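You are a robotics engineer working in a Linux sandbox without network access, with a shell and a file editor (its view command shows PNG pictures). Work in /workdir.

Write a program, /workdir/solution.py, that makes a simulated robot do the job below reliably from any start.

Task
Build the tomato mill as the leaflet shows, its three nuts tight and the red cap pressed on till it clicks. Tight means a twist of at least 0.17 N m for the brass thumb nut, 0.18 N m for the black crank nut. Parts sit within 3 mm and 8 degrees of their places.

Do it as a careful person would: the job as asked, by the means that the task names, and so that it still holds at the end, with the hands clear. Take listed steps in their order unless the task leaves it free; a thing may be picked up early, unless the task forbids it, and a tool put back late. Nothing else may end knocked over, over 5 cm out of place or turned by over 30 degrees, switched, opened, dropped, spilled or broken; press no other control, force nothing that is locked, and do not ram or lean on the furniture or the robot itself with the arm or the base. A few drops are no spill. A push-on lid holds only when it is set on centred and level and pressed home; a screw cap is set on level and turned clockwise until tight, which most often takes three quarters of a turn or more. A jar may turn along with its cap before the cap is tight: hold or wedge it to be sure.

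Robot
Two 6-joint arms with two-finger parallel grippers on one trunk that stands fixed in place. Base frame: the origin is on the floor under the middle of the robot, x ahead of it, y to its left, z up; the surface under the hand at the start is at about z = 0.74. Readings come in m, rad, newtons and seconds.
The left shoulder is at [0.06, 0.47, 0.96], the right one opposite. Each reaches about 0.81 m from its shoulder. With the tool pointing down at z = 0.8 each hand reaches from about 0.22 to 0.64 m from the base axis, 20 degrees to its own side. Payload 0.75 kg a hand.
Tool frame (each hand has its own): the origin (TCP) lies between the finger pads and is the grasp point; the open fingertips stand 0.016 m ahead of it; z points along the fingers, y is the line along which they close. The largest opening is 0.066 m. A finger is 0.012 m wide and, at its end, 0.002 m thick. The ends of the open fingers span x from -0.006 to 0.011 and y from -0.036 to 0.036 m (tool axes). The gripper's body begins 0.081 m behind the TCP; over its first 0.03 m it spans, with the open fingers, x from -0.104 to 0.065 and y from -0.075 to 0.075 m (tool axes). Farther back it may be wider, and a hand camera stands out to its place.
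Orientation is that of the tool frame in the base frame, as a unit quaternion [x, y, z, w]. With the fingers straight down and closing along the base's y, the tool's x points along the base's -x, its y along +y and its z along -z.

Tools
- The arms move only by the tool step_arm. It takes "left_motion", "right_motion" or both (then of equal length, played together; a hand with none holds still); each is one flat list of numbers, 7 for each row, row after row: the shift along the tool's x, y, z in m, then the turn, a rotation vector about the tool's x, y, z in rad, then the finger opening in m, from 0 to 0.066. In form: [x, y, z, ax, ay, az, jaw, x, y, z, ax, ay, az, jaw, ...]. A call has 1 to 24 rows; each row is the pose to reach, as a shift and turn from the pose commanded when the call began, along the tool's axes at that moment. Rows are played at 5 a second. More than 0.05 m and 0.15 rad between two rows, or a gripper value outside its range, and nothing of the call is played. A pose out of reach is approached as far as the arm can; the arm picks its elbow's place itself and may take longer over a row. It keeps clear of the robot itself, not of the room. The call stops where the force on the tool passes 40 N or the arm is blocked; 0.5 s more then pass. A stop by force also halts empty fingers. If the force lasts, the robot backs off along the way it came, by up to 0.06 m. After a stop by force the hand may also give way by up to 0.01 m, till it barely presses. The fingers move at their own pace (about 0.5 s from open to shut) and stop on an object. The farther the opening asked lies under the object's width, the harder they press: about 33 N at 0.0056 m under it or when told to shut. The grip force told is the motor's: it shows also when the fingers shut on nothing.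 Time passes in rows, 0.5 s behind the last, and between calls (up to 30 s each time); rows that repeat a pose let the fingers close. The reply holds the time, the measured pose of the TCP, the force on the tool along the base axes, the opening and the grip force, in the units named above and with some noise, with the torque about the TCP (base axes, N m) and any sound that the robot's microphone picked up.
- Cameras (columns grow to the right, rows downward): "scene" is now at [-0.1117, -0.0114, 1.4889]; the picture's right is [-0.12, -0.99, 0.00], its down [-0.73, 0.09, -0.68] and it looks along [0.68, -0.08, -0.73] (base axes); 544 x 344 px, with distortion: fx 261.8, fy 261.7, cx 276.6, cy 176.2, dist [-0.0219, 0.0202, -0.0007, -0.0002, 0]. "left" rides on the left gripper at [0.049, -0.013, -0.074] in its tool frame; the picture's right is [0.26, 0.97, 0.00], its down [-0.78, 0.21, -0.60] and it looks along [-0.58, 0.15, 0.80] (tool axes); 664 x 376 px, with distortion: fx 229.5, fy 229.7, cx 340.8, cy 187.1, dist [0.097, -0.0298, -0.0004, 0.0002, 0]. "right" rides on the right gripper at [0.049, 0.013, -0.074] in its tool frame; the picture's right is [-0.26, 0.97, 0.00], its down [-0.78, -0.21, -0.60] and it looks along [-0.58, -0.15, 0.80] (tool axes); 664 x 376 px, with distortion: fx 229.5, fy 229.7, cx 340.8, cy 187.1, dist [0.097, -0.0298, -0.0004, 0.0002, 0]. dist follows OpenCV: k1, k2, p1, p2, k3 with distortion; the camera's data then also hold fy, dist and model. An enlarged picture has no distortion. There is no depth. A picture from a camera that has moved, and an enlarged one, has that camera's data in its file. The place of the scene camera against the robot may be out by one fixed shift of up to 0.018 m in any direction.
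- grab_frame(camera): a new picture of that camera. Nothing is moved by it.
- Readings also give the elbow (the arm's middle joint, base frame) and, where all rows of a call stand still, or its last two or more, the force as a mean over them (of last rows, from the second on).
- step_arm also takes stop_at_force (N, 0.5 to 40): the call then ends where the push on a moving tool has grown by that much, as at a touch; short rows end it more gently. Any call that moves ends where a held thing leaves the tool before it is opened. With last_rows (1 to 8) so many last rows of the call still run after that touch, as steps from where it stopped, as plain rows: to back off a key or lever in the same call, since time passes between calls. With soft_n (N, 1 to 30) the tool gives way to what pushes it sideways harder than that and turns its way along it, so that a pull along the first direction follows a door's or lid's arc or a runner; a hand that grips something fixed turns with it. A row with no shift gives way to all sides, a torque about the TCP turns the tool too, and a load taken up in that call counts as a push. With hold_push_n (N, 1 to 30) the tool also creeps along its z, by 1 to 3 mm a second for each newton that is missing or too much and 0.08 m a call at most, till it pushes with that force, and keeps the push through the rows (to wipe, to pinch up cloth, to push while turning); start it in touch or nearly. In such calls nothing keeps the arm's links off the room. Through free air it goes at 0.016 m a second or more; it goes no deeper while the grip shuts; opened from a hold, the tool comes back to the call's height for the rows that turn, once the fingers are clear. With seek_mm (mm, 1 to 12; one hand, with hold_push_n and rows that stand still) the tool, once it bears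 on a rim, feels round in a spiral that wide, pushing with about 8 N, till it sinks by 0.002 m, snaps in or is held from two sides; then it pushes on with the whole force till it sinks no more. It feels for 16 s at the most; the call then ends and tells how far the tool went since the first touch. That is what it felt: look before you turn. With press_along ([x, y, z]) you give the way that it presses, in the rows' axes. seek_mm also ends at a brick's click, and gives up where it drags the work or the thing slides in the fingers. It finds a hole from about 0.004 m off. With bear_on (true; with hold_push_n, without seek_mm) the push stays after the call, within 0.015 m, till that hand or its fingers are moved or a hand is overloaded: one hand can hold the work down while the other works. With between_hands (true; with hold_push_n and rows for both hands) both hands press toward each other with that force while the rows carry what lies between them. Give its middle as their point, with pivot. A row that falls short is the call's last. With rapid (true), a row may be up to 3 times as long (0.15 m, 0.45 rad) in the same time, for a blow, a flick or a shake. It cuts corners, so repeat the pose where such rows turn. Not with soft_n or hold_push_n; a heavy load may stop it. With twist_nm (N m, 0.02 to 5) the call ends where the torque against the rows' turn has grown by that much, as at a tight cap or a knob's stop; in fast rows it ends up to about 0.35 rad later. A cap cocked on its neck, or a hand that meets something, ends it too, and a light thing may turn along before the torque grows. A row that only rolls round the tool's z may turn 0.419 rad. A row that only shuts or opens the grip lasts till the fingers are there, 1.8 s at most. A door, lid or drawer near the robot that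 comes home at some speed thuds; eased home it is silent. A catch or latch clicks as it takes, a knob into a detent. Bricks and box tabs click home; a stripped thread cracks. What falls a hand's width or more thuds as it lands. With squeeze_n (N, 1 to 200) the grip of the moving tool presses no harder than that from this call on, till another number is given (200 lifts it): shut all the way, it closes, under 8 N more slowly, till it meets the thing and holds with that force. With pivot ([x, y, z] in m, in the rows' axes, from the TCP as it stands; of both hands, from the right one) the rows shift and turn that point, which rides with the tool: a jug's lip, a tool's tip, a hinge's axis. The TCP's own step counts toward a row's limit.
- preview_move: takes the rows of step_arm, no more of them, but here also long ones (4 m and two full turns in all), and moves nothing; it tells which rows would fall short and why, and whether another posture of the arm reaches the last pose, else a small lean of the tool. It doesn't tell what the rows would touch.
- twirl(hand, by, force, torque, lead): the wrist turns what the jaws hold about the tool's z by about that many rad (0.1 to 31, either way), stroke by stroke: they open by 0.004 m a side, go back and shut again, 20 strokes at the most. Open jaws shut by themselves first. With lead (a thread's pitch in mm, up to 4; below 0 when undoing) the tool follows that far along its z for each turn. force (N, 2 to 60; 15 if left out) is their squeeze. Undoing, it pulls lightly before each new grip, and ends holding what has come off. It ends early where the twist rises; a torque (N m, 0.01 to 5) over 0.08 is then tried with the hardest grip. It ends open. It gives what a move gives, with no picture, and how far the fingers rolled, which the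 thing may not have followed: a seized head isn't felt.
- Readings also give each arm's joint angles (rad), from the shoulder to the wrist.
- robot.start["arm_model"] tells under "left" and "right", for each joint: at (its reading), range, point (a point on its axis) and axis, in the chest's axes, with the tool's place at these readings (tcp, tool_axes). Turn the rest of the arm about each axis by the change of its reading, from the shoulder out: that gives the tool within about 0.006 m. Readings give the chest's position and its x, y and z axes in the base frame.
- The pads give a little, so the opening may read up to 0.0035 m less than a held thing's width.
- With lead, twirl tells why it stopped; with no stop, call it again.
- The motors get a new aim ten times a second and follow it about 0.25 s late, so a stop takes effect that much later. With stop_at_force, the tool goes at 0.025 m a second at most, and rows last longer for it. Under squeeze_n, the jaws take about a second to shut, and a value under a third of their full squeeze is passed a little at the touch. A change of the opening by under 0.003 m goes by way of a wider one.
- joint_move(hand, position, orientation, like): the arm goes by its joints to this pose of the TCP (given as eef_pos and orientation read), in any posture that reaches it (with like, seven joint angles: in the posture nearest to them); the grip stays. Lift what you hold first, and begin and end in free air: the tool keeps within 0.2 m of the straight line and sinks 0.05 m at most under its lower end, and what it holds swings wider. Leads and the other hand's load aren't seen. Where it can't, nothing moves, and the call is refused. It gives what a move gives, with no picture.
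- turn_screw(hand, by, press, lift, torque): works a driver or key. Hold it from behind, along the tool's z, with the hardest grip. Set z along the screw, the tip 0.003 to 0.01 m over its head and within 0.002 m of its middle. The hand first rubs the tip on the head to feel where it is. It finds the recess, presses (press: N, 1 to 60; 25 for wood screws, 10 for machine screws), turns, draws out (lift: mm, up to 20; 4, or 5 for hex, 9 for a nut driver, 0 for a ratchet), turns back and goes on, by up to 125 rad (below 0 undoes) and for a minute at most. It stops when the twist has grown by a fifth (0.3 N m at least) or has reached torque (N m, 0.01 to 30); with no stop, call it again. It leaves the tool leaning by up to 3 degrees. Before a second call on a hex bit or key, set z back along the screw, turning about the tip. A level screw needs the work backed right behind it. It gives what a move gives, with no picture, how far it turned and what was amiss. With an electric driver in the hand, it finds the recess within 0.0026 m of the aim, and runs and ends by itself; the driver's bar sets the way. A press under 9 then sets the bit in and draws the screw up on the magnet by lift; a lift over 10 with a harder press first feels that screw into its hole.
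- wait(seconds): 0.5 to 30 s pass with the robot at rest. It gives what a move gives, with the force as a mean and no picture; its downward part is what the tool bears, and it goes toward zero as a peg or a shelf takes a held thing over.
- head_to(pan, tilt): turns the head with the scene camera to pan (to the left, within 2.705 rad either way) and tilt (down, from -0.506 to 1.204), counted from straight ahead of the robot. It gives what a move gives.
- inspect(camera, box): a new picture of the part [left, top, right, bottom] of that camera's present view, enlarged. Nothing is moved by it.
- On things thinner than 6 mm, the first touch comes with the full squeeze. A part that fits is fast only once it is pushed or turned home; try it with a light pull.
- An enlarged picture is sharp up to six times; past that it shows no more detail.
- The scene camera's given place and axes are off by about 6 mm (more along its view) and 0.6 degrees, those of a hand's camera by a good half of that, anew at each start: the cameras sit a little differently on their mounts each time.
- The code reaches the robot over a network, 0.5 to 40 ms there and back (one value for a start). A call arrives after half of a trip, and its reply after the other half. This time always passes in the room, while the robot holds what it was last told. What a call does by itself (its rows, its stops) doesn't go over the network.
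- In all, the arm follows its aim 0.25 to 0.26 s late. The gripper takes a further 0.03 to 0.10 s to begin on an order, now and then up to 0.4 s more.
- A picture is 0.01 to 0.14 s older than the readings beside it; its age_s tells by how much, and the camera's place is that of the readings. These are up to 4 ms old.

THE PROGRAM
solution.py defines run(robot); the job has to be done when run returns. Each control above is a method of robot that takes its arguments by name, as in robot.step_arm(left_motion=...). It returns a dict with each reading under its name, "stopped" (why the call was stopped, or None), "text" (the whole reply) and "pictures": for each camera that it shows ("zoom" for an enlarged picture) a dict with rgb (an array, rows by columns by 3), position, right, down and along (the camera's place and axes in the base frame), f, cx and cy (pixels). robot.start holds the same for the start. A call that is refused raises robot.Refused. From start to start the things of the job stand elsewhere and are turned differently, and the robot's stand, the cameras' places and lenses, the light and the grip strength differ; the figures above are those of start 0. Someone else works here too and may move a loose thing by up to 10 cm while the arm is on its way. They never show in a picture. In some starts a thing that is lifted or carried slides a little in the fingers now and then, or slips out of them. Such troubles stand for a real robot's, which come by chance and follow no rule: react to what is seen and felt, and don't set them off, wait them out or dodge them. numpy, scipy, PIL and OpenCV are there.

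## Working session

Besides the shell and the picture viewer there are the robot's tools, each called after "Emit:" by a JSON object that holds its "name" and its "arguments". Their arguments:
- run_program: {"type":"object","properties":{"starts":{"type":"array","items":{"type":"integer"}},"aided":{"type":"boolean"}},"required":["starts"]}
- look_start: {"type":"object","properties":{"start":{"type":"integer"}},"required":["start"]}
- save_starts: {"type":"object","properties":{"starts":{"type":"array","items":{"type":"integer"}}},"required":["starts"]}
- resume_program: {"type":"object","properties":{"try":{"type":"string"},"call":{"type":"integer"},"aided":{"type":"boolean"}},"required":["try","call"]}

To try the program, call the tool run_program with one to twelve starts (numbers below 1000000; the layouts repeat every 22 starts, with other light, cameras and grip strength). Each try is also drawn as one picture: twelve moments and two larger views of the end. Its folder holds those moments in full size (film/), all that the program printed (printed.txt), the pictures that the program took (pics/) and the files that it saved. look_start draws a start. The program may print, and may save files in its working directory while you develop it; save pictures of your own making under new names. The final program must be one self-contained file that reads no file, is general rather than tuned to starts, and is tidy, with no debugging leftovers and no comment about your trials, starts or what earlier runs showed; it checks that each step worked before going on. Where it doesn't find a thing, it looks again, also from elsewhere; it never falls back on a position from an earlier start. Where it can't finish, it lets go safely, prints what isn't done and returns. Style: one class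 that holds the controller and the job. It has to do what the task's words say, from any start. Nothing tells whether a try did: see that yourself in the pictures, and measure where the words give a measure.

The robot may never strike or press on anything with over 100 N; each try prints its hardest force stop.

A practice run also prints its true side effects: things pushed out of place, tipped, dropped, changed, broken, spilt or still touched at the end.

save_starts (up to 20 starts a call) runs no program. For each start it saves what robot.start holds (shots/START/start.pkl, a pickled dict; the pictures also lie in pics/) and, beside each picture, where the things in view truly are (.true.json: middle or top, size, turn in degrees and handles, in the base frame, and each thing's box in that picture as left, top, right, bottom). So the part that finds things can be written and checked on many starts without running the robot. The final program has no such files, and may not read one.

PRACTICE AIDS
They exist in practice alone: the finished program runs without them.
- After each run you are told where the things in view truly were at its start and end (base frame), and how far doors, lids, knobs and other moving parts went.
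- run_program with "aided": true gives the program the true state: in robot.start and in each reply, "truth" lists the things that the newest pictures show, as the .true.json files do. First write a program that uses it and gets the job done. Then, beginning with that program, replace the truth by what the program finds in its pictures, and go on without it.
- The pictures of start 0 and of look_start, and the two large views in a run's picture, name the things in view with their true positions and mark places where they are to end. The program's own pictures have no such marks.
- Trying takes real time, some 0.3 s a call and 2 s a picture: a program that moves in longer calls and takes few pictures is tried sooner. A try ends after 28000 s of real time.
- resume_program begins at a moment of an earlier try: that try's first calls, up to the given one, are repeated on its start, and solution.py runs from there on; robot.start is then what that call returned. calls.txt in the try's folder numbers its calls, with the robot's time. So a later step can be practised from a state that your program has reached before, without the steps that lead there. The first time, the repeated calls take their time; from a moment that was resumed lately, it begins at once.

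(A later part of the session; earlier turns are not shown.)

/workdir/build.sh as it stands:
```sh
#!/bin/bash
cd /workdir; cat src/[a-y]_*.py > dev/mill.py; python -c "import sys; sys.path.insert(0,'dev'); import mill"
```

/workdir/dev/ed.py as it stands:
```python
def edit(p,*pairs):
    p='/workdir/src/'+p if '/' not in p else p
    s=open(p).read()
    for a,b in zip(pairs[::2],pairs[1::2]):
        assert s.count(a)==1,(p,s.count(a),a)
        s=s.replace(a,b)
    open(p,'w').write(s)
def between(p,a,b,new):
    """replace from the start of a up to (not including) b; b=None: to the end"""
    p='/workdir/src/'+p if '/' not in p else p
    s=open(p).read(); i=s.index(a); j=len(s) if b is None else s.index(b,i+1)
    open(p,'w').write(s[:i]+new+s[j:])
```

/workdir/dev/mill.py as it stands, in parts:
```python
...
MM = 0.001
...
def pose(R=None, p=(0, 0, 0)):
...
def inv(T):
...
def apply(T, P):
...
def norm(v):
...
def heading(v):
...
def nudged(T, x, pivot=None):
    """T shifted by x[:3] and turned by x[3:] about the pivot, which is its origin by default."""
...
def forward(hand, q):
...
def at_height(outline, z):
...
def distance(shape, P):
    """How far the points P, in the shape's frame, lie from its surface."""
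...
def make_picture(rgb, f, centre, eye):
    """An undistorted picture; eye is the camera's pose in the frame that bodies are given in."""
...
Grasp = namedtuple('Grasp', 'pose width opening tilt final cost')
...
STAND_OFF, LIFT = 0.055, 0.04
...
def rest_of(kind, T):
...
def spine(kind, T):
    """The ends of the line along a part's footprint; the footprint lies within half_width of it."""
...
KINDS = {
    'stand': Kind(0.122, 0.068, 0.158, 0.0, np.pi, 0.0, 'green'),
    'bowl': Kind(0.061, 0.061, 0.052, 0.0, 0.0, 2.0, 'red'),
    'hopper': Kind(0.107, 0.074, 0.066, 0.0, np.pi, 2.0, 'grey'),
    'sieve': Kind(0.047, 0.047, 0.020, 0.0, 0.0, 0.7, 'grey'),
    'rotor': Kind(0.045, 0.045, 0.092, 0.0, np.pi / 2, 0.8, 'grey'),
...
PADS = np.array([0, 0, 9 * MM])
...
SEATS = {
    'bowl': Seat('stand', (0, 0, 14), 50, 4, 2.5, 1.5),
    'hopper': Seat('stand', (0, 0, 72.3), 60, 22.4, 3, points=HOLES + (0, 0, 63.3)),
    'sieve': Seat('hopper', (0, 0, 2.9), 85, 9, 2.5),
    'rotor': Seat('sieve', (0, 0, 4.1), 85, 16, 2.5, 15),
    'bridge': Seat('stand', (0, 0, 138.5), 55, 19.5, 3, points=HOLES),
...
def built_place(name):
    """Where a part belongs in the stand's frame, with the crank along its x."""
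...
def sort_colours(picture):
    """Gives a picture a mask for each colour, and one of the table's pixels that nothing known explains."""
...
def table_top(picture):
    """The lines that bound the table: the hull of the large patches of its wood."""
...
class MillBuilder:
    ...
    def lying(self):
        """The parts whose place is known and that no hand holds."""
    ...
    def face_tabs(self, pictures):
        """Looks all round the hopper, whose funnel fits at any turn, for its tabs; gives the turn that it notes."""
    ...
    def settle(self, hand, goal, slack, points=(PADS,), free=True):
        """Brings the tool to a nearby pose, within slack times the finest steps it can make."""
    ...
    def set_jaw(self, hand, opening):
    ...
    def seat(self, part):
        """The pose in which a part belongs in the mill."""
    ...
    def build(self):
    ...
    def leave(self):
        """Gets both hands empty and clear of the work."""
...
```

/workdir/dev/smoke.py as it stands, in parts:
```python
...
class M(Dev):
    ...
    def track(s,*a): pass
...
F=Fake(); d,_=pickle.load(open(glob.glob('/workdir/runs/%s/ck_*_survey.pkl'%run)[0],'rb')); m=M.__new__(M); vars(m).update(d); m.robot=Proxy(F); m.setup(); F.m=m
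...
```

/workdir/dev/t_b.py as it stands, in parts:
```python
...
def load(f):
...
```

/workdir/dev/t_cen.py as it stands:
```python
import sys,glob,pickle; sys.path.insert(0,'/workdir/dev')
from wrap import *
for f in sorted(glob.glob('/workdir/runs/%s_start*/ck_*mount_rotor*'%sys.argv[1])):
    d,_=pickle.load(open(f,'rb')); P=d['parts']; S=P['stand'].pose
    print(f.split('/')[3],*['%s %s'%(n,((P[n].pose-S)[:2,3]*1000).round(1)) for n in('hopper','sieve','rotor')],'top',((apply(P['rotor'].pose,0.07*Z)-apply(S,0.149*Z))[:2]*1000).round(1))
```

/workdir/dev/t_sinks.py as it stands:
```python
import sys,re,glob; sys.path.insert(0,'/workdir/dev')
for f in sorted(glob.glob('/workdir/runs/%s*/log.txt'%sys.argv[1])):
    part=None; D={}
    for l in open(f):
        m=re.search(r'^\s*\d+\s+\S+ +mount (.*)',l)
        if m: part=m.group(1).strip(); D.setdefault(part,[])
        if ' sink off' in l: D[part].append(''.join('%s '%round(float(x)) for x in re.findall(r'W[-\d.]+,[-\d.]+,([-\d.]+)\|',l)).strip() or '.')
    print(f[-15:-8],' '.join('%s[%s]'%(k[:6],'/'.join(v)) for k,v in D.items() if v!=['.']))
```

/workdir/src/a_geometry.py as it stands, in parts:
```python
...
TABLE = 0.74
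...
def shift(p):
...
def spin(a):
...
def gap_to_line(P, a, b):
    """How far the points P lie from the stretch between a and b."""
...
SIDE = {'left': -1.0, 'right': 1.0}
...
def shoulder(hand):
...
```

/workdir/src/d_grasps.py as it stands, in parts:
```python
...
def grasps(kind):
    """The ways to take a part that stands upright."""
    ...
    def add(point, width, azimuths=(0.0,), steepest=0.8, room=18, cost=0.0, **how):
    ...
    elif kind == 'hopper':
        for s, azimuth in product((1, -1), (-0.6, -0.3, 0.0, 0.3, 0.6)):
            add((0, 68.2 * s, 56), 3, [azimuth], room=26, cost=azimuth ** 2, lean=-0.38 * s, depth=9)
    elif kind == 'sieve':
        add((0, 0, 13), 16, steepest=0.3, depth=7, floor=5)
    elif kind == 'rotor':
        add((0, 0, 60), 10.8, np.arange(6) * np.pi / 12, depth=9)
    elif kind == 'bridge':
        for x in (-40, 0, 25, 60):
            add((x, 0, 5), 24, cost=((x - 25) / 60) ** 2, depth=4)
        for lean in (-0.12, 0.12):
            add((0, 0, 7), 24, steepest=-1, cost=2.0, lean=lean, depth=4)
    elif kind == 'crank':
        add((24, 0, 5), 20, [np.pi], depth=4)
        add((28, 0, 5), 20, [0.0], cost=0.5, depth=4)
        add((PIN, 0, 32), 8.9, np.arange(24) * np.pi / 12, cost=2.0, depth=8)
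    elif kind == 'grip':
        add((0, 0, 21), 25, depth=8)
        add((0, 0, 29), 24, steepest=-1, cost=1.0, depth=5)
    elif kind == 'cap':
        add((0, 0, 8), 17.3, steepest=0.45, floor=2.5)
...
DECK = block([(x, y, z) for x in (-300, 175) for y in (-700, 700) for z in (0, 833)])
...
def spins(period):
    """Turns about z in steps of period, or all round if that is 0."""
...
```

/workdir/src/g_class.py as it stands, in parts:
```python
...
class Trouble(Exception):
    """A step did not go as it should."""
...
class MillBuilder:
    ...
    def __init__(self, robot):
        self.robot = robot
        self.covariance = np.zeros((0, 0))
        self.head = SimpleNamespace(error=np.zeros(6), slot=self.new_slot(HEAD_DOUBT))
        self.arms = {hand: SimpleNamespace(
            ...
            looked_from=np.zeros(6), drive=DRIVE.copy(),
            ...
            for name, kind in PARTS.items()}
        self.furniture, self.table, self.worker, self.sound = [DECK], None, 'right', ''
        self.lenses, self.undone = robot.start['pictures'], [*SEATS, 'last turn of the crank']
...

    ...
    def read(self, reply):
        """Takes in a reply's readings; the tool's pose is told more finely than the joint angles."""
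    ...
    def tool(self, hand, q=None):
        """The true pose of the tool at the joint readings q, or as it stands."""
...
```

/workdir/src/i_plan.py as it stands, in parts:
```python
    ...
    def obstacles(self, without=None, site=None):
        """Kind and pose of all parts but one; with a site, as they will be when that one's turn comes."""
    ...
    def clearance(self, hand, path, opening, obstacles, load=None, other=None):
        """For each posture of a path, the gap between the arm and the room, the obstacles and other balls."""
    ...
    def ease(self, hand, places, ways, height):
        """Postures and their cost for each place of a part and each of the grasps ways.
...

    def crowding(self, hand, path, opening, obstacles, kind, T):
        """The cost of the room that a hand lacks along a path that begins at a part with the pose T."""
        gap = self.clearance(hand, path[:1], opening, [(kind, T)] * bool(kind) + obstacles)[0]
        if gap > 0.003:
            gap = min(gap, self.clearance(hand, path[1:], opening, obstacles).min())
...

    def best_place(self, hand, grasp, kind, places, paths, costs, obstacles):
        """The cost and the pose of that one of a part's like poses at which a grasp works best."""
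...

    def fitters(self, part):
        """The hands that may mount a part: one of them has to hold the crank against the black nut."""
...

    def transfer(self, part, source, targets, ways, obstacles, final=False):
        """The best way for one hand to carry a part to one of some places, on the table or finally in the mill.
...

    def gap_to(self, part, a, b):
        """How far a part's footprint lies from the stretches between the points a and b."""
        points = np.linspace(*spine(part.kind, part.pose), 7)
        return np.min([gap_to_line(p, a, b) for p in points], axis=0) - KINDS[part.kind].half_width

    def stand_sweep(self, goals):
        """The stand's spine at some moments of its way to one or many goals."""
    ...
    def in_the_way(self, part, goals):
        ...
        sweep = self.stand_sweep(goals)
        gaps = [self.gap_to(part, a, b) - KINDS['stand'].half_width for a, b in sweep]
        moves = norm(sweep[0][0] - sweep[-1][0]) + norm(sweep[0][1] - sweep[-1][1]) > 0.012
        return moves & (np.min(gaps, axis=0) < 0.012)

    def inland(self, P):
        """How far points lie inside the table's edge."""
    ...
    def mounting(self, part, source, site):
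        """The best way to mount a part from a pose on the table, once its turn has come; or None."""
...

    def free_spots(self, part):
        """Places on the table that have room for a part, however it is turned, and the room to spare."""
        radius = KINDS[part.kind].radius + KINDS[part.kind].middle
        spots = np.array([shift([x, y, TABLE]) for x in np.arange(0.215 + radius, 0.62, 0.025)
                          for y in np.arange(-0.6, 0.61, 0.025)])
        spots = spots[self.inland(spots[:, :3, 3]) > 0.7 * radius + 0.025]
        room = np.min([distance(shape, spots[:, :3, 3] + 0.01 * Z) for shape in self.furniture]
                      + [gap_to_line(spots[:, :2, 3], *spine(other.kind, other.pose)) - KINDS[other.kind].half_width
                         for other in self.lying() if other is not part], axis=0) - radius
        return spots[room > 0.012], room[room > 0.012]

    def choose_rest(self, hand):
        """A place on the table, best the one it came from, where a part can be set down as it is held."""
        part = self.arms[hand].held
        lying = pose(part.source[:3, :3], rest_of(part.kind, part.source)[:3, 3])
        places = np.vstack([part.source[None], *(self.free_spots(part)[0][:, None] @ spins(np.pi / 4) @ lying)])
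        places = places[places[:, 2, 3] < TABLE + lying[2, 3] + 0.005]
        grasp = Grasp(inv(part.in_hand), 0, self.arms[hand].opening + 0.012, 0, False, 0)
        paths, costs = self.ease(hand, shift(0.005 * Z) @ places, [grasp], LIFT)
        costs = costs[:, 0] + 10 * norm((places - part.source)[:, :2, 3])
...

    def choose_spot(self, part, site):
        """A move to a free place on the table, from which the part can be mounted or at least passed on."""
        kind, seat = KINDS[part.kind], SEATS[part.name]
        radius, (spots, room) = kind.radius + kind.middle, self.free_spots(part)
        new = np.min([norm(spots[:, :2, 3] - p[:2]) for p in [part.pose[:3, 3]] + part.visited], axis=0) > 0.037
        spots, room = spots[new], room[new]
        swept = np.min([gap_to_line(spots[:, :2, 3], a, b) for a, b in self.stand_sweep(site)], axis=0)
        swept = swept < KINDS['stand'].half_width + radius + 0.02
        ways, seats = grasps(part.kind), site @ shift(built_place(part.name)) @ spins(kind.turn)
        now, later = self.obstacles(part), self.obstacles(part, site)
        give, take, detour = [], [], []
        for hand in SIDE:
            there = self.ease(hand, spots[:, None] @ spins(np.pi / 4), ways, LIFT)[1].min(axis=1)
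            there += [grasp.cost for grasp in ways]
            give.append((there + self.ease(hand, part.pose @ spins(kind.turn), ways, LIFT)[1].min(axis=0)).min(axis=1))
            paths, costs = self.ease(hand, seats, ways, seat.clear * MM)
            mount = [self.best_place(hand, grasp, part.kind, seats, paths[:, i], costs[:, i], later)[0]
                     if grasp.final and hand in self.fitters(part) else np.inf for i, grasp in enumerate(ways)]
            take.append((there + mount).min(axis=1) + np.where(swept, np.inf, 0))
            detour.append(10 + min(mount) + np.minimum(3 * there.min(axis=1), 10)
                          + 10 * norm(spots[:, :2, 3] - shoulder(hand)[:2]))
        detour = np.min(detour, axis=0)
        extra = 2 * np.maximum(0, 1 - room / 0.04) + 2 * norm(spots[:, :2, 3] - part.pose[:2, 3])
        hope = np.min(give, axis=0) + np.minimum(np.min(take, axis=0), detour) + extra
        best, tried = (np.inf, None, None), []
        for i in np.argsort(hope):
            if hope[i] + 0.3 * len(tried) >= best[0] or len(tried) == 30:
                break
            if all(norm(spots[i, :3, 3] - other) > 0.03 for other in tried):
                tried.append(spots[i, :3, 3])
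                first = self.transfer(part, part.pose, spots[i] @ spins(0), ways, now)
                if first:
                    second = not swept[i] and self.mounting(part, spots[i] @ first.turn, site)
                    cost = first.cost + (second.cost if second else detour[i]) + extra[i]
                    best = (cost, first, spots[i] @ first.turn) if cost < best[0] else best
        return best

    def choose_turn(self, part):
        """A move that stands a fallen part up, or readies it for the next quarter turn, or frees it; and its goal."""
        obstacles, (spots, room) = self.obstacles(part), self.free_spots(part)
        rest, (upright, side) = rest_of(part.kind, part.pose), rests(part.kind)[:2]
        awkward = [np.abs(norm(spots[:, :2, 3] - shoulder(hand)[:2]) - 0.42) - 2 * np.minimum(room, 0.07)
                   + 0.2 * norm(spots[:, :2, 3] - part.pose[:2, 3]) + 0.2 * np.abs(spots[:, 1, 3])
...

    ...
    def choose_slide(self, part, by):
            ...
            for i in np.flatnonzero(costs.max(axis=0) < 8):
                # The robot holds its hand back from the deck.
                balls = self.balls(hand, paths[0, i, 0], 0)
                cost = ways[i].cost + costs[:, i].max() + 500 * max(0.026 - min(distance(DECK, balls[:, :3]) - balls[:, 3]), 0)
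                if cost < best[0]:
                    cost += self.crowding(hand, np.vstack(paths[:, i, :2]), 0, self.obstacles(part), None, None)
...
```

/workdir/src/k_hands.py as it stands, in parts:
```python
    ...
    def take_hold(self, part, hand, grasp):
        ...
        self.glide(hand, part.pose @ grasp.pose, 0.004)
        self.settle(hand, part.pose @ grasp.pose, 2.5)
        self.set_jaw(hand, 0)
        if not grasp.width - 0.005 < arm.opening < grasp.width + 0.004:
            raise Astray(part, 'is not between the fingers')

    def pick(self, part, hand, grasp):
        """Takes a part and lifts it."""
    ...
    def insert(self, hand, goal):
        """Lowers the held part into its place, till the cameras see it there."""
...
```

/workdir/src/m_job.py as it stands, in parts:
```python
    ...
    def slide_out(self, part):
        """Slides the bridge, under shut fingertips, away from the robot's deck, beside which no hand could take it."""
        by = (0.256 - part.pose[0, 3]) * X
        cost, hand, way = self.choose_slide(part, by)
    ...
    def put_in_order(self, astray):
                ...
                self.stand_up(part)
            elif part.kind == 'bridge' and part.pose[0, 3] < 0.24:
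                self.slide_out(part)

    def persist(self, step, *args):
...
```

```bash
cd /workdir; python - <<'E'
import sys; sys.path.insert(0,'dev')
from ed import *
edit('src/i_plan.py','''    def crowding(self, hand,''','''    def deck_gap(self, hand, q, opening):
        """The room between a hand and the deck as the robot reckons it, which holds the hand back from there."""
        balls = self.balls(hand, q, opening)
        P = apply(forward(hand, q) @ inv(self.tool(hand, q)), balls[:, :3])
        return min(distance(DECK, P) - balls[:, 3]) - self.deck_margin

    def crowding(self, hand,''','''        gap = self.clearance(hand, path[:1], opening, [(kind, T)] * bool(kind) + obstacles)[0]
''','''        gap = min(self.clearance(hand, path[:1], opening, [(kind, T)] * bool(kind) + obstacles)[0],
                  self.deck_gap(hand, path[0], opening))
''','''                # The robot holds its hand back from the deck.
                balls = self.balls(hand, paths[0, i, 0], 0)
                cost = ways[i].cost + costs[:, i].max() + 500 * max(0.026 - min(distance(DECK, balls[:, :3]) - balls[:, 3]), 0)
''','''                cost = ways[i].cost + costs[:, i].max() + 500 * max(0.025 - self.deck_gap(hand, paths[0, i, 0], 0), 0)
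''')
edit('src/g_class.py',"self.furniture, self.table, self.worker, self.sound = [DECK], None, 'right', ''","self.furniture, self.table, self.deck_margin = [DECK], None, MM\n        self.worker, self.sound = 'right', ''")
edit('src/d_grasps.py','''        for x in (-40, 0, 25, 60):
            add((x, 0, 5), 24, cost=((x - 25) / 60) ** 2, depth=4)
''','''        for x in (-40, 0, 25, 60):
            add((x, 0, 5), 24, cost=((x - 25) / 60) ** 2, depth=4)
        for x in (0, 25, 45):
            add((x, 0, 5), 24, room=9, cost=1.5 + ((x - 25) / 60) ** 2, depth=4)
''',"add((0, 0, 7), 24, steepest=-1, cost=2.0, lean=lean, depth=4)","add((0, 0, 7), 24, steepest=-1, room=12, cost=2.0, lean=lean, depth=4)")
edit('src/k_hands.py','''        self.settle(hand, part.pose @ grasp.pose, 2.5)
        self.set_jaw(hand, 0)
''','''        self.settle(hand, part.pose @ grasp.pose, 2.5)
        if norm(apply(self.tool(hand), PADS) - apply(part.pose @ grasp.pose, PADS)) > 0.0045:
            self.deck_margin += 0.003 * (self.deck_gap(hand, arm.q, arm.opening) < 0.01)
            raise Trouble('the %s hand does not get to the %s' % (hand, part.name))
        self.set_jaw(hand, 0)
''')
edit('src/m_job.py','''            elif part.kind == 'bridge' and part.pose[0, 3] < 0.24:
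                self.slide_out(part)
''','''            elif part.kind == 'bridge' and part.pose[0, 3] < 0.255:
                plan = self.transfer(part, part.pose, part.pose @ spins(0), grasps(part.kind), self.obstacles(part))
                if plan is None or plan.cost > 9:
                    self.slide_out(part)
''',"by = (0.256 - part.pose[0, 3]) * X","by = (0.265 - part.pose[0, 3]) * X")
s=open('dev/t_b.py').read()
s=s.replace("    return m\n","""    vars(m).setdefault('deck_margin',MM)
    if 'table' not in vars(m):
        from PIL import Image
        g=sorted(glob.glob('/workdir/runs/'+f.split('/')[0]+'/pics/*_zoom.png'))[0]; j=json.load(open(g[:-3]+'json'))
        p=make_picture(np.array(Image.open(g).convert('RGB')),j['f'],(j['cx'],j['cy']),nudged(pose(Rotation.from_matrix(np.c_[j['right'],j['down'],j['along']]).as_matrix(),j['position']),m.head.error)); p.screens=[]
        sort_colours(p); m.table=table_top(p)
    return m
""",1); open('dev/t_b.py','w').write(s)
E
./build.sh; cd dev; cat > t_b3.py <<'E'
from t_b import *
for f in sorted(glob.glob('/workdir/runs/0[23][0-9]_start*/ck_00*_survey.pkl')):
    run=f.split('/')[3]
    if run<'028': continue
    m=load(run+'/ck_00*_survey'); part=m.parts['bridge']; T=part.pose
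    if T is None or T[0,3]>0.265: continue
    plan=m.transfer(part,T,T@spins(0),grasps('bridge'),m.obstacles(part))
    xs=np.arange(0,1,0.002)
    print(run,(T[:2,3]*1000).round(),plan and (round(plan.cost,1),plan.hand,plan.grasp.tilt,plan.grasp.opening,(plan.grasp.pose[:3,3]*1000).round(),plan.grasp.final),'edge',xs[m.inland(np.c_[xs,0*xs])>0].min())
E
python t_b3.py; cat smoke.py | head -70
```

```text
028_start28 [261. -94.] (np.float64(0.7), 'right', -0.2, 0.042, array([64., -0., 17.]), True) edge 0.216
028_start38 [242. 103.] (np.float64(3.5), 'right', 0.15, 0.036000000000000004, array([-1., -1., 19.]), False) edge 0.22
029_start34 [241. -55.] (np.float64(7.3), 'right', 0.0, 0.042, array([25., -0., 17.]), True) edge 0.222
030_start34 [241. -55.] (np.float64(6.6), 'right', 0.0, 0.042, array([25., -0., 17.]), True) edge 0.222
031_start29 [254. -91.] (np.float64(0.6), 'right', -0.2, 0.042, array([64.,  0., 17.]), True) edge 0.21
036_start20 [243.  47.] (np.float64(6.2), 'left', 0.0, 0.036000000000000004, array([ 0., -1., 19.]), False) edge 0.20800000000000002
036_start40 [263.  30.] (np.float64(1.0), 'right', 0.0, 0.042, array([25., -0., 18.]), True) edge 0.224
036_start50 [257. -95.] (np.float64(1.0), 'right', -0.2, 0.042, array([64.,  0., 17.]), True) edge 0.212
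036_start56 [242. -55.] (np.float64(4.0), 'right', 0.0, 0.036000000000000004, array([ 0., -1., 19.]), False) edge 0.222
036_start60 [240. 102.] (np.float64(3.7), 'left', 0.0, 0.036000000000000004, array([ 0., -1., 19.]), False) edge 0.222
"""Kinematic mock: catches code errors. usage: smoke.py RUN"""
import sys,os; sys.path.insert(0,'/workdir/dev')
from wrap import *
run=sys.argv[1]; os.makedirs('/tmp/smoke',exist_ok=True); os.chdir('/tmp/smoke'); os.system('rm -rf /tmp/smoke/*')
class Fake:
    class Refused(Exception): pass
    start=None
    def __init__(s): s.t=0; s.turned={}; s.hold={h:None for h in SIDE}
    def reply(s,stopped=None,**k):
        r=dict(text='',stopped=stopped,clock=s.t,**k)
        for h in SIDE:
            T=forward(h,s.q[h]); r.update({h+'_joint angles':np.insert(s.q[h],2,0),h+'_orientation':Rotation.from_matrix(T[:3,:3]).as_quat(),h+'_eef_pos':T[:3,3],h+'_opening':s.w[h],h+'_contact_force':s.F[h],h+'_ft_torque':-T[:3,2]*s.tw[h]})
        return r
    def go(s,h,aim,jaw):
        m=s.m; a=m.arms[h]; s.cmd[h]=aim; q=aim-(m.aim_for(h,aim,np.zeros(6))-aim); s.F[h]=np.zeros(3); out={}
        p=a.held
        if p and p.name in SEATS and m.parts[SEATS[p.name].support].mounted:
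            T=m.tool(h,q)@p.in_hand; d=(T-m.seat(p))[:3,3]-(0.007*Z if p.kind in('brass','black') else 0)
            if norm(d[:2])<0.01 and d[2]<0:
                q=m.joints(h,shift(-d[2]*Z)@m.tool(h,q)); s.F[h]=-d[2]*1500*Z
                if p.kind=='cap' and d[2]<-0.004: out['heard']='snap'
        s.tw[h]=0
        if jaw==0:
            s.w[h]=s.width
            for n in m.parts.values():
                if n.kind in('brass','black') and n.mounted and norm((n.pose-m.tool(h,q))[:3,3])<0.03:
                    s.w[h]=0.025; s.turned[n.name]=s.turned.get(n.name,0)+SIDE[h]*(q[5]-s.q[h][5]); s.tw[h]=min(max(0,s.turned[n.name]-44),0.4)
        else: s.w[h]=jaw
        s.q[h]=q; return out
    def step_arm(s,left_motion=None,right_motion=None,twist_nm=None):
        h='left' if left_motion else 'right'; rows=np.array(left_motion or right_motion).reshape(-1,7); assert len(rows)<=24
        T0=forward(h,s.cmd[h]); last=np.eye(4); out={}
        for r in rows:
            T=pose(rot(r[3:6]),r[:3]); d=twist(np.eye(4),inv(last)@T); last=T; assert 0<=r[6]<=0.066
            assert norm(d[:3])<0.05 and (norm(d[3:])<0.15 or norm(d[3:5])<1e-3 and abs(d[5])<0.419),d
            aim=inverse(h,T0@T); aim[5]=s.cmd[h][5]+wrap(aim[5]-s.cmd[h][5]); out.update(s.go(h,aim,r[6])); s.t+=0.2
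            if twist_nm and s.tw[h]>twist_nm: return s.reply('twist')
        s.t+=0.5; return s.reply(**out)
    def joint_move(s,hand,position,orientation,like): s.go(hand,np.delete(like,2),s.m.arms[hand].jaw); return s.reply()
    def head_to(s,**k): return s.reply()
class M(Dev):
    overlays=False
    def snap(s,camera,*a): return SimpleNamespace(camera=camera)
    def flush(s): pass
    def save(s,*a,**k): pass
    def observe(s,*a): return True
    def track(s,*a): pass
    def take_hold(s,part,hand,grasp): F.width=grasp.width; return super().take_hold(part,hand,grasp)
F=Fake(); d,_=pickle.load(open(glob.glob('/workdir/runs/%s/ck_*_survey.pkl'%run)[0],'rb')); m=M.__new__(M); vars(m).update(d); m.robot=Proxy(F); m.setup(); F.m=m
for p in m.parts.values(): p.shape=SHAPES[p.kind]
exec(open('/workdir/dev/smoke_patch.py').read())
F.q={h:a.q for h,a in m.arms.items()}; F.cmd={h:a.aim for h,a in m.arms.items()}; F.w={h:OPEN for h in SIDE}; F.F={h:np.zeros(3) for h in SIDE}; F.tw={h:0 for h in SIDE}
for a in m.arms.values(): a.drive[:,2]=0; a.drive_doubt*=0
M.survey=lambda s:None; M.learn_drive=lambda *a:None
if len(sys.argv)>2:
    import fall; M.examine=lambda s,p:True
    for n in ['first brass nut','cap','black nut','grip','crank','rotor']:
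        p=m.parts[n]; R=rests(p.kind); t=time.process_time()
        try:
            fall.topple(m,p,R[1],R[2] if len(R)>2 and p.kind!='crank' else None)
            if len(R)>2 and p.kind!='crank': fall.topple(m,p,R[2])
            print(n,p.pose[2].round(3),end=' '); m.stand_up(p); print(p.pose[2].round(3),time.process_time()-t)
        except Trouble as e: print(n,e); m.get_clear()
    sys.exit()
m.build(); m.leave(); print(m.undone,m.robot.n,F.t,time.process_time())
```

```bash
cd /workdir; python - <<'E'
s=open('dev/smoke.py').read()
s=s.replace("d,_=pickle.load(open(glob.glob('/workdir/runs/%s/ck_*_survey.pkl'%run)[0],'rb'));","import t_b; d=vars(t_b.load(run+'/ck_00*_survey'));")
s=s.replace("os.makedirs('/tmp/smoke',exist_ok=True); os.chdir('/tmp/smoke'); os.system('rm -rf /tmp/smoke/*')","os.makedirs('/tmp/smoke/'+run,exist_ok=True); os.chdir('/tmp/smoke/'+run); os.system('rm -rf /tmp/smoke/%s/*'%run)")
s=s.replace("    def track(s,*a): pass\n","    def track(s,*a): pass\n    def face_tabs(s,*a): return 0\n")
s=s.replace("m.build(); m.leave(); print(m.undone,m.robot.n,F.t,time.process_time())","""if any(p.pose is None for p in m.parts.values()): print(run,'part missing'); sys.exit()
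try: m.build()
except Trouble as e: print('GAVE UP',e)
m.leave(); L=open('log.txt').read(); S=m.parts['stand'].pose
print(run,int(run.split('start')[1])%22,m.undone,m.robot.n,'%.0f s cpu %.0f'%(F.t,time.process_time()),'moves',L.count('put_down'),'drags',L.count('drag_stand'),'stand',S[:2,3].round(2),'%.0f'%np.degrees(heading(S[:3,0])),'inland %.3f'%m.inland(np.array(spine('stand',S))).min())""")
open('dev/smoke.py','w').write(s)
E
cat dev/smoke_patch.py; (ls -d runs/036* runs/031* runs/028* | xargs -n1 basename) | OMP_NUM_THREADS=1 xargs -P2 -n1 python dev/smoke.py 2>&1 | cut -c1-220
```

```text
Still running in the background as job /tmp/bash_jobs.1000/93df64ad8e48 (pid 13167).
```

```bash
cd /workdir; python dev/t_sinks.py 036 | cut -c1-200 | tail -40; python dev/t_cen.py 036 | cut -c1-200; for s in 21 40 44 49 54 56 57; do echo "== $s"; cat runs/036_start$s/printed.txt; tail -1 runs/036_start$s/log.txt; done
```

```text
start20 
start21 bowl[./.] crank[-1] grip[18 10 5] cap[3]
start37 bowl[./3 3 3/.] hopper[././././.]
start40 bowl[./.]
start44 bowl[./.] first [6] crank[2] cap[1]
start45 bowl[./.] bridge[]
start49 grip[38 27 23 19 17 10 3]
start50 bowl[./.] bridge[]
start54 crank[7] cap[9 9 3]
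start56 
start57 bowl[./.] hopper[21 20 21/22 21 21/.]
start60 
036_start21 hopper [0.6 1.3] sieve [0.3 1.6] rotor [-0.1  1.5] top [-0.   1.6]
036_start40 hopper [0.8 0.2] sieve [0.7 0.5] rotor [0.9 0.9] top [1.2 1. ]
036_start44 hopper [0.4 0.9] sieve [1.  0.6] rotor [1.  0.4] top [0.8 0.4]
036_start45 hopper [0.4 1. ] sieve [-0.2  1.2] rotor [-0.3  0.8] top [-0.3  0.8]
036_start49 hopper [-0.5  0.8] sieve [-1.1  1.3] rotor [-1.   1.1] top [-0.8  1.1]
036_start50 hopper [0.2 1. ] sieve [ 0.1 -0.3] rotor [ 0.3 -0.7] top [-0.1 -0.5]
036_start54 hopper [1.3 0.5] sieve [0.6 0.6] rotor [0.4 0.5] top [0.  0.3]
036_start56 hopper [0.5 0. ] sieve [0. 0.] rotor [0.1 0.2] top [0.1 0.5]
036_start57 hopper [-0.4 -0.6] sieve [-0.8 -0.2] rotor [-0.8 -0.3] top [-1.1  0. ]
== 21
undone []
1178 1607.3 END cpu 241
== 40
undone []
1046 1468.3 END cpu 226
== 44
Trouble: the right arm was stopped: stopped in row 11 (right hand): the held thing left the tool; the commanded pose is now the measured one
undone []
1147 1599.1 END cpu 227
== 49
Trouble: the hopper is not where it was
Trouble: the right arm was stopped: stopped in row 7 (right hand): the held thing left the tool; the commanded pose is now the measured one
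undone []
1087 1546.4 END cpu 212
== 54
Trouble: the right arm was stopped: stopped in row 9 (right hand): the held thing left the tool; the commanded pose is now the measured one
Trouble: the sieve is not where it was
undone []
1044 1463.6 END cpu 207
== 56
undone []
1015 1455.9 END cpu 244
== 57
Trouble: the second brass nut is not where it was
undone []
1176 1578.2 END cpu 225
```

```bash
cat /tmp/bash_jobs.1000/93df64ad8e48/stdout; ps aux | grep smoke | head -5; ls /tmp/smoke
```

```text
agent    13172  0.0  0.0   3528  2404 ?        S    03:12   0:00 xargs -P2 -n1 python dev/smoke.py
agent    13351  0.0  0.0   4320  2680 ?        S    03:22   0:00 grep smoke
028_start22
028_start23
028_start27
028_start28
028_start34
028_start38
031_start17
031_start19
031_start24
031_start25
031_start26
031_start29
031_start30
031_start31
031_start32
031_start33
031_start35
031_start36
036_start20
036_start21
036_start37
036_start40
036_start44
036_start45
036_start49
036_start50
036_start54
036_start56
036_start57
036_start60
log.txt
ov
```

```bash
tail -12 /tmp/smoke/036_start50/log.txt | cut -c1-250; kill 13283; sleep 2; cat /tmp/bash_jobs.1000/93df64ad8e48/stdout
```

```text
 306  428.8 back_off left
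 306  428.8 back_off right
 309  430.2 mount bridge
 309  430.2   fetch bridge
 309  430.2     move_aside bridge [377.4 -33.3 740. ]
 309  430.2     -> False
 309  430.2     TROUBLE Trouble there is no way to bring the bridge to the mill
 309  430.2 back_off left
 309  430.2 back_off right
 312  431.6 mount bridge
 312  431.6   fetch bridge
 312  431.6     move_aside bridge [377.4 -33.3 740. ]
028_start23 1 [] 629 972 s cpu 21 moves 4 drags 2 stand [ 0.37 -0.04] 124 inland 0.103
028_start22 0 [] 699 1015 s cpu 21 moves 4 drags 2 stand [ 0.38 -0.03] 122 inland 0.106
028_start27 5 [] 609 936 s cpu 11 moves 3 drags 3 stand [ 0.38 -0.03] 81 inland 0.131
028_start28 6 [] 602 909 s cpu 15 moves 3 drags 3 stand [ 0.36 -0.06] 154 inland 0.093
Trouble: there is no way to bring the bridge to the mill
Trouble: there is no way to bring the bridge to the mill
Trouble: there is no way to bring the bridge to the mill
Trouble: there is no way to bring the bridge to the mill
Trouble: there is no way to bring the bridge to the mill
GAVE UP there is no way to bring the bridge to the mill
028_start34 12 ['bridge', 'first brass nut', 'second brass nut', 'crank', 'black nut', 'grip', 'cap', 'last turn of the crank'] 246 336 s cpu 20 moves 4 drags 2 stand [ 0.37 -0.04] 100 inland 0.141
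031_start17 17 [] 598 943 s cpu 18 moves 3 drags 2 stand [ 0.38 -0.04] 91 inland 0.138
028_start38 16 [] 643 971 s cpu 35 moves 4 drags 2 stand [0.32 0.05] -133 inland 0.063
031_start19 part missing
031_start25 3 [] 601 932 s cpu 13 moves 3 drags 2 stand [ 0.37 -0.03] 134 inland 0.089
031_start24 2 [] 613 965 s cpu 15 moves 4 drags 2 stand [ 0.38 -0.05] 86 inland 0.133
031_start26 4 [] 585 920 s cpu 15 moves 2 drags 2 stand [ 0.37 -0.04] 98 inland 0.127
031_start29 7 [] 595 927 s cpu 15 moves 3 drags 3 stand [ 0.37 -0.04] 147 inland 0.114
031_start31 part missing
031_start30 8 [] 648 982 s cpu 14 moves 3 drags 4 stand [ 0.38 -0.04] 132 inland 0.099
031_start32 10 [] 561 871 s cpu 17 moves 2 drags 2 stand [ 0.36 -0.05] 152 inland 0.087
031_start33 11 [] 614 943 s cpu 13 moves 3 drags 3 stand [ 0.34 -0.06] 164 inland 0.070
031_start36 part missing
031_start35 13 [] 596 901 s cpu 18 moves 1 drags 4 stand [ 0.33 -0.01] 46 inland 0.052
036_start21 21 [] 636 980 s cpu 19 moves 4 drags 4 stand [0.37 0.03] -77 inland 0.154
036_start20 20 [] 594 916 s cpu 32 moves 3 drags 2 stand [ 0.34 -0.07] 145 inland 0.089
036_start37 15 [] 593 922 s cpu 10 moves 2 drags 3 stand [ 0.39 -0.04] 88 inland 0.147
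036_start40 18 [] 560 885 s cpu 11 moves 1 drags 2 stand [ 0.37 -0.04] 89 inland 0.152
036_start44 0 [] 657 1009 s cpu 20 moves 4 drags 3 stand [ 0.36 -0.06] 100 inland 0.106
036_start45 1 [] 602 949 s cpu 26 moves 4 drags 2 stand [ 0.38 -0.04] 107 inland 0.124
036_start49 5 [] 610 936 s cpu 11 moves 3 drags 3 stand [ 0.38 -0.03] 84 inland 0.133
036_start54 10 [] 563 874 s cpu 16 moves 2 drags 2 stand [ 0.36 -0.05] 152 inland 0.088
036_start56 12 [] 579 908 s cpu 62 moves 3 drags 2 stand [ 0.37 -0.04] 99 inland 0.143
036_start57 13 [] 596 903 s cpu 22 moves 1 drags 4 stand [ 0.33 -0.01] 46 inland 0.051
036_start60 part missing
xargs: python: terminated by signal 15
```

```bash
cd /workdir; for r in 028_start34 036_start50 036_start56 036_start20; do echo == $r; grep -v "settle\|seen\|sink\|roll\|approach\|insert\|SITS\|-> \.\|TIGHT\|borne" /tmp/smoke/$r/log.txt | head -60 | cut -c1-110 | grep -i "bridge\|drag\|False\|TROUBLE\|move_aside" | head -24; done
```

```text
== 028_start34
   0    0.0   move_aside bridge [370.7 -39.4 739.9]
   0    0.0   -> False
   0    0.0   move_aside second brass nut [370.7 -39.4 739.9]
  15   28.5   move_aside black nut [370.7 -39.4 739.9]
  29   48.3   move_aside bridge [370.7 -39.4 739.9]
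  29   48.3   -> False
  29   48.3   move_aside bridge [370.7 -39.4 739.9]
  29   48.3   -> False
  29   48.3   drag_stand [370.7 -39.4 739.9]
  45   67.3   drag_stand [370.7 -39.4 739.9]
  61   89.1   move_aside bridge [372.  -40.7 740. ]
  61   89.1   -> False
  61   89.1   move_aside bridge [372.  -40.7 740. ]
  61   89.1   -> False
  61   89.1   move_aside bridge [372.  -40.7 740. ]
  61   89.1   -> False
 198  282.7 mount bridge
 198  282.7   fetch bridge
 198  282.7     move_aside bridge [372.  -40.7 740. ]
 198  282.7     -> False
 198  282.7     move_aside grip [372.  -40.7 740. ]
 214  306.2     move_aside bridge [372.  -40.7 740. ]
 214  306.2     -> False
 214  306.2     move_aside grip [372.  -40.7 740. ]
== 036_start50
   0    0.0   move_aside bowl [375.5 -38.3 740. ]
  14   22.2   move_aside bridge [375.5 -38.3 740. ]
  14   22.2     pick bridge right G(tilt -0.20)
  31   50.6   move_aside grip [375.5 -38.3 740. ]
  45   70.4   move_aside cap [375.5 -38.3 740. ]
  59   90.0   move_aside bridge [375.5 -38.3 740. ]
  59   90.0     pick bridge right G(tilt 0.30)
  73  114.4   move_aside bridge [375.5 -38.3 740. ]
  73  114.4     pick bridge right G(tilt 0.30)
  87  132.2   drag_stand [375.5 -38.3 740. ]
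 108  156.7   drag_stand [375.5 -38.3 740. ]
 128  176.3   drag_stand [375.5 -38.3 740. ]
 285  392.7 mount bridge
 285  392.7   fetch bridge
 285  392.7     move_aside bridge [377.4 -33.3 740. ]
 285  392.7     -> False
 285  392.7     move_aside grip [377.4 -33.3 740. ]
 302  424.7     move_aside bridge [377.4 -33.3 740. ]
 302  424.7     -> False
 302  424.7     TROUBLE Trouble there is no way to bring the bridge to the mill
== 036_start56
   0    0.0   move_aside bridge [371.7 -40.  739.9]
   0    0.0     pick bridge right G(tilt 0.00)
  15   27.7   move_aside second brass nut [371.7 -40.  739.9]
  29   50.5   move_aside black nut [371.7 -40.  739.9]
  43   70.5   drag_stand [371.7 -40.  739.9]
  59   87.9   drag_stand [371.7 -40.  739.9]
 213  304.0 mount bridge
 213  304.0   fetch bridge
 213  304.0     pick bridge right G(tilt 0.15)
== 036_start20
   0    0.0   move_aside bowl [345.9 -52.7 740. ]
  14   20.8   move_aside bridge [345.9 -52.7 740. ]
  14   20.8     pick bridge left G(tilt 0.00)
  29   44.9   move_aside second brass nut [345.9 -52.7 740. ]
  46   74.1   drag_stand [345.9 -52.7 740. ]
  67   98.6   drag_stand [345.9 -52.7 740. ]
 226  308.4 mount bridge
 226  308.4   fetch bridge
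 226  308.4     pick bridge left G(tilt 0.45)
```

```bash
cd /workdir; grep -n "spins" -A4 src/a_geometry.py | head -20; grep -n "def gap_to_line" -A8 src/*.py; python - <<'E'
import sys; sys.path.insert(0,'dev')
from ed import *
between('src/i_plan.py','    def free_spots(self, part):','        grasp = Grasp(inv(part.in_hand)','''    def free_spots(self, part):
        """Upright poses on the table, in all of its distinct turns, that have room for a part; and the room to spare."""
        kind = KINDS[part.kind]
        spots = np.array([shift([x, y, TABLE]) @ spin(a) for x in np.arange(0.24, 0.62, 0.025)
                          for y in np.arange(-0.6, 0.61, 0.025) for a in np.arange(0, kind.turn + 0.1 * (not kind.turn), np.pi / 6)])
        P = np.linspace(*spine(part.kind, spots), 7).reshape(-1, 2)
        gaps = [self.inland(P) - 0.01] + [distance(shape, at_height(P, TABLE + 0.01)) for shape in self.furniture]
        gaps += [gap_to_line(P, *spine(other.kind, other.pose)) - KINDS[other.kind].half_width
                 for other in self.lying() if other is not part]
        room = np.reshape(gaps, (-1, len(spots))).min(axis=0) - kind.half_width
        return spots[room > 0.014], room[room > 0.014]

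    def choose_rest(self, hand):
        """A place on the table, best the one it came from, where a part can be set down as it is held."""
        part = self.arms[hand].held
        rest, turns = rest_of(part.kind, part.source), spins(KINDS[part.kind].turn or np.pi / 4)
        places = np.vstack([part.source[None], *(self.free_spots(part)[0][:, None] @ turns @ rest)])
        places = places[places[:, 2, 3] < TABLE + rest[2, 3] + 0.005]
''')
between('src/i_plan.py','    def choose_spot(self, part, site):','    def choose_turn(self, part):','''    def choose_spot(self, part, site):
        """A move to a free place on the table, from which the part can be mounted or at least passed on."""
        kind, seat, (spots, room) = KINDS[part.kind], SEATS[part.name], self.free_spots(part)
        new = np.min([norm(spots[:, :2, 3] - p[:2]) for p in [part.pose[:3, 3]] + part.visited], axis=0) > 0.037
        spots, room, alike = spots[new], room[new], spins(kind.turn)
        swept = np.min([self.gap_to(part.kind, spots, a, b) for a, b in self.stand_sweep(site)], axis=0) < 0.02
        ways, seats = grasps(part.kind), site @ shift(built_place(part.name)) @ alike
        now, later = self.obstacles(part), self.obstacles(part, site)
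        give, take, detour = [], [], []
        for hand in SIDE:
            there = self.ease(hand, spots[:, None] @ spins(kind.turn or np.pi / 4), ways, LIFT)[1].min(axis=1)
            there += [grasp.cost for grasp in ways]
            give.append((there + self.best_costs(hand, part, part.pose @ alike, ways, LIFT, now)).min(axis=1))
            mount = self.best_costs(hand, part, seats, ways, seat.clear * MM, later)
            mount[[not grasp.final or hand not in self.fitters(part) for grasp in ways]] = np.inf
            take.append((there + mount).min(axis=1) + np.where(swept, np.inf, 0))
            detour.append(10 + min(mount) + np.minimum(3 * there.min(axis=1), 10)
                          + 10 * norm(spots[:, :2, 3] - shoulder(hand)[:2]))
        detour = np.min(detour, axis=0)
        extra = 2 * np.maximum(0, 1 - room / 0.05) + 2 * norm(spots[:, :2, 3] - part.pose[:2, 3])
        hope = np.min(give, axis=0) + np.minimum(np.min(take, axis=0), detour) + extra
        best, tried = (np.inf, None, None), []
        for i in np.argsort(hope):
            if hope[i] + 0.3 * len(tried) >= best[0] or len(tried) == 30:
                break
            if all(norm(spots[i, :3, 3] - other) > 0.03 for other in tried):
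                tried.append(spots[i, :3, 3])
                first = self.transfer(part, part.pose, spots[i] @ alike, ways, now)
                if first:
                    second = not swept[i] and self.mounting(part, spots[i] @ first.turn, site)
                    cost = first.cost + (second.cost if second else detour[i]) + extra[i]
                    best = (cost, first, spots[i] @ first.turn) if cost < best[0] else best
        return best

''')
edit('src/i_plan.py','''    def fitters(self, part):''','''    def best_costs(self, hand, part, places, ways, height, obstacles):
        """The cost of each of the grasps ways at the best of a part's like poses."""
        paths, costs = self.ease(hand, places, ways, height)
        return np.array([self.best_place(hand, grasp, part.kind, places, paths[:, i], costs[:, i], obstacles)[0]
                         for i, grasp in enumerate(ways)])

    def fitters(self, part):''','''    def gap_to(self, part, a, b):
        """How far a part's footprint lies from the stretches between the points a and b."""
        points = np.linspace(*spine(part.kind, part.pose), 7)
        return np.min([gap_to_line(p, a, b) for p in points], axis=0) - KINDS[part.kind].half_width
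''','''    def gap_to(self, kind, T, a, b):
        """How far the footprint of a part at the pose T lies from that of the stand with its spine from a to b."""
        gap = np.min([gap_to_line(p, a, b) for p in np.linspace(*spine(kind, T), 7)], axis=0)
        return gap - KINDS[kind].half_width - KINDS['stand'].half_width
''',"gaps = [self.gap_to(part, a, b) - KINDS['stand'].half_width for a, b in sweep]","gaps = [self.gap_to(part.kind, part.pose, a, b) for a, b in sweep]",
'''        obstacles, (spots, room) = self.obstacles(part), self.free_spots(part)
''','''        obstacles, (spots, room) = self.obstacles(part), self.free_spots(part)
        spots, room = spots[spots[:, 0, 0] == 1], room[spots[:, 0, 0] == 1]
''')
E
./build.sh; for r in 028_start34 036_start50 036_start56 036_start20; do echo $r; done | OMP_NUM_THREADS=1 timeout 250 xargs -P2 -n1 python dev/smoke.py 2>&1 | cut -c1-220
```

```text
src/a_geometry.py:111:def gap_to_line(P, a, b):
src/a_geometry.py-112-    """How far the points P lie from the stretch between a and b."""
src/a_geometry.py-113-    t = np.clip(((P - a) * (b - a)).sum(axis=-1) / (norm(b - a) ** 2 + 1e-12), 0, 1)
src/a_geometry.py-114-    return norm(P - a - t[..., None] * (b - a))
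src/a_geometry.py-115-
src/a_geometry.py-116-
src/a_geometry.py-117-def spread(*sigmas):
src/a_geometry.py-118-    """A covariance from six deviations: three in mm, three in degrees."""
src/a_geometry.py-119-    return np.diag(np.r_[np.array(sigmas[:3]) * MM, np.radians(sigmas[3:])] ** 2)
036_start50 6 [] 649 987 s cpu 19 moves 4 drags 3 stand [ 0.38 -0.03] 138 inland 0.126
036_start56 12 [] 580 919 s cpu 24 moves 3 drags 2 stand [ 0.37 -0.04] 99 inland 0.143
Trouble: there is no way to bring the bridge to the mill
Trouble: there is no way to bring the bridge to the mill
Trouble: there is no way to bring the bridge to the mill
Trouble: there is no way to bring the bridge to the mill
Trouble: there is no way to bring the bridge to the mill
GAVE UP there is no way to bring the bridge to the mill
028_start34 12 ['bridge', 'first brass nut', 'second brass nut', 'crank', 'black nut', 'grip', 'cap', 'last turn of the crank'] 316 431 s cpu 61 moves 9 drags 2 stand [ 0.37 -0.04] 100 inland 0.141
036_start20 20 [] 591 908 s cpu 19 moves 3 drags 2 stand [ 0.34 -0.07] 145 inland 0.089
```

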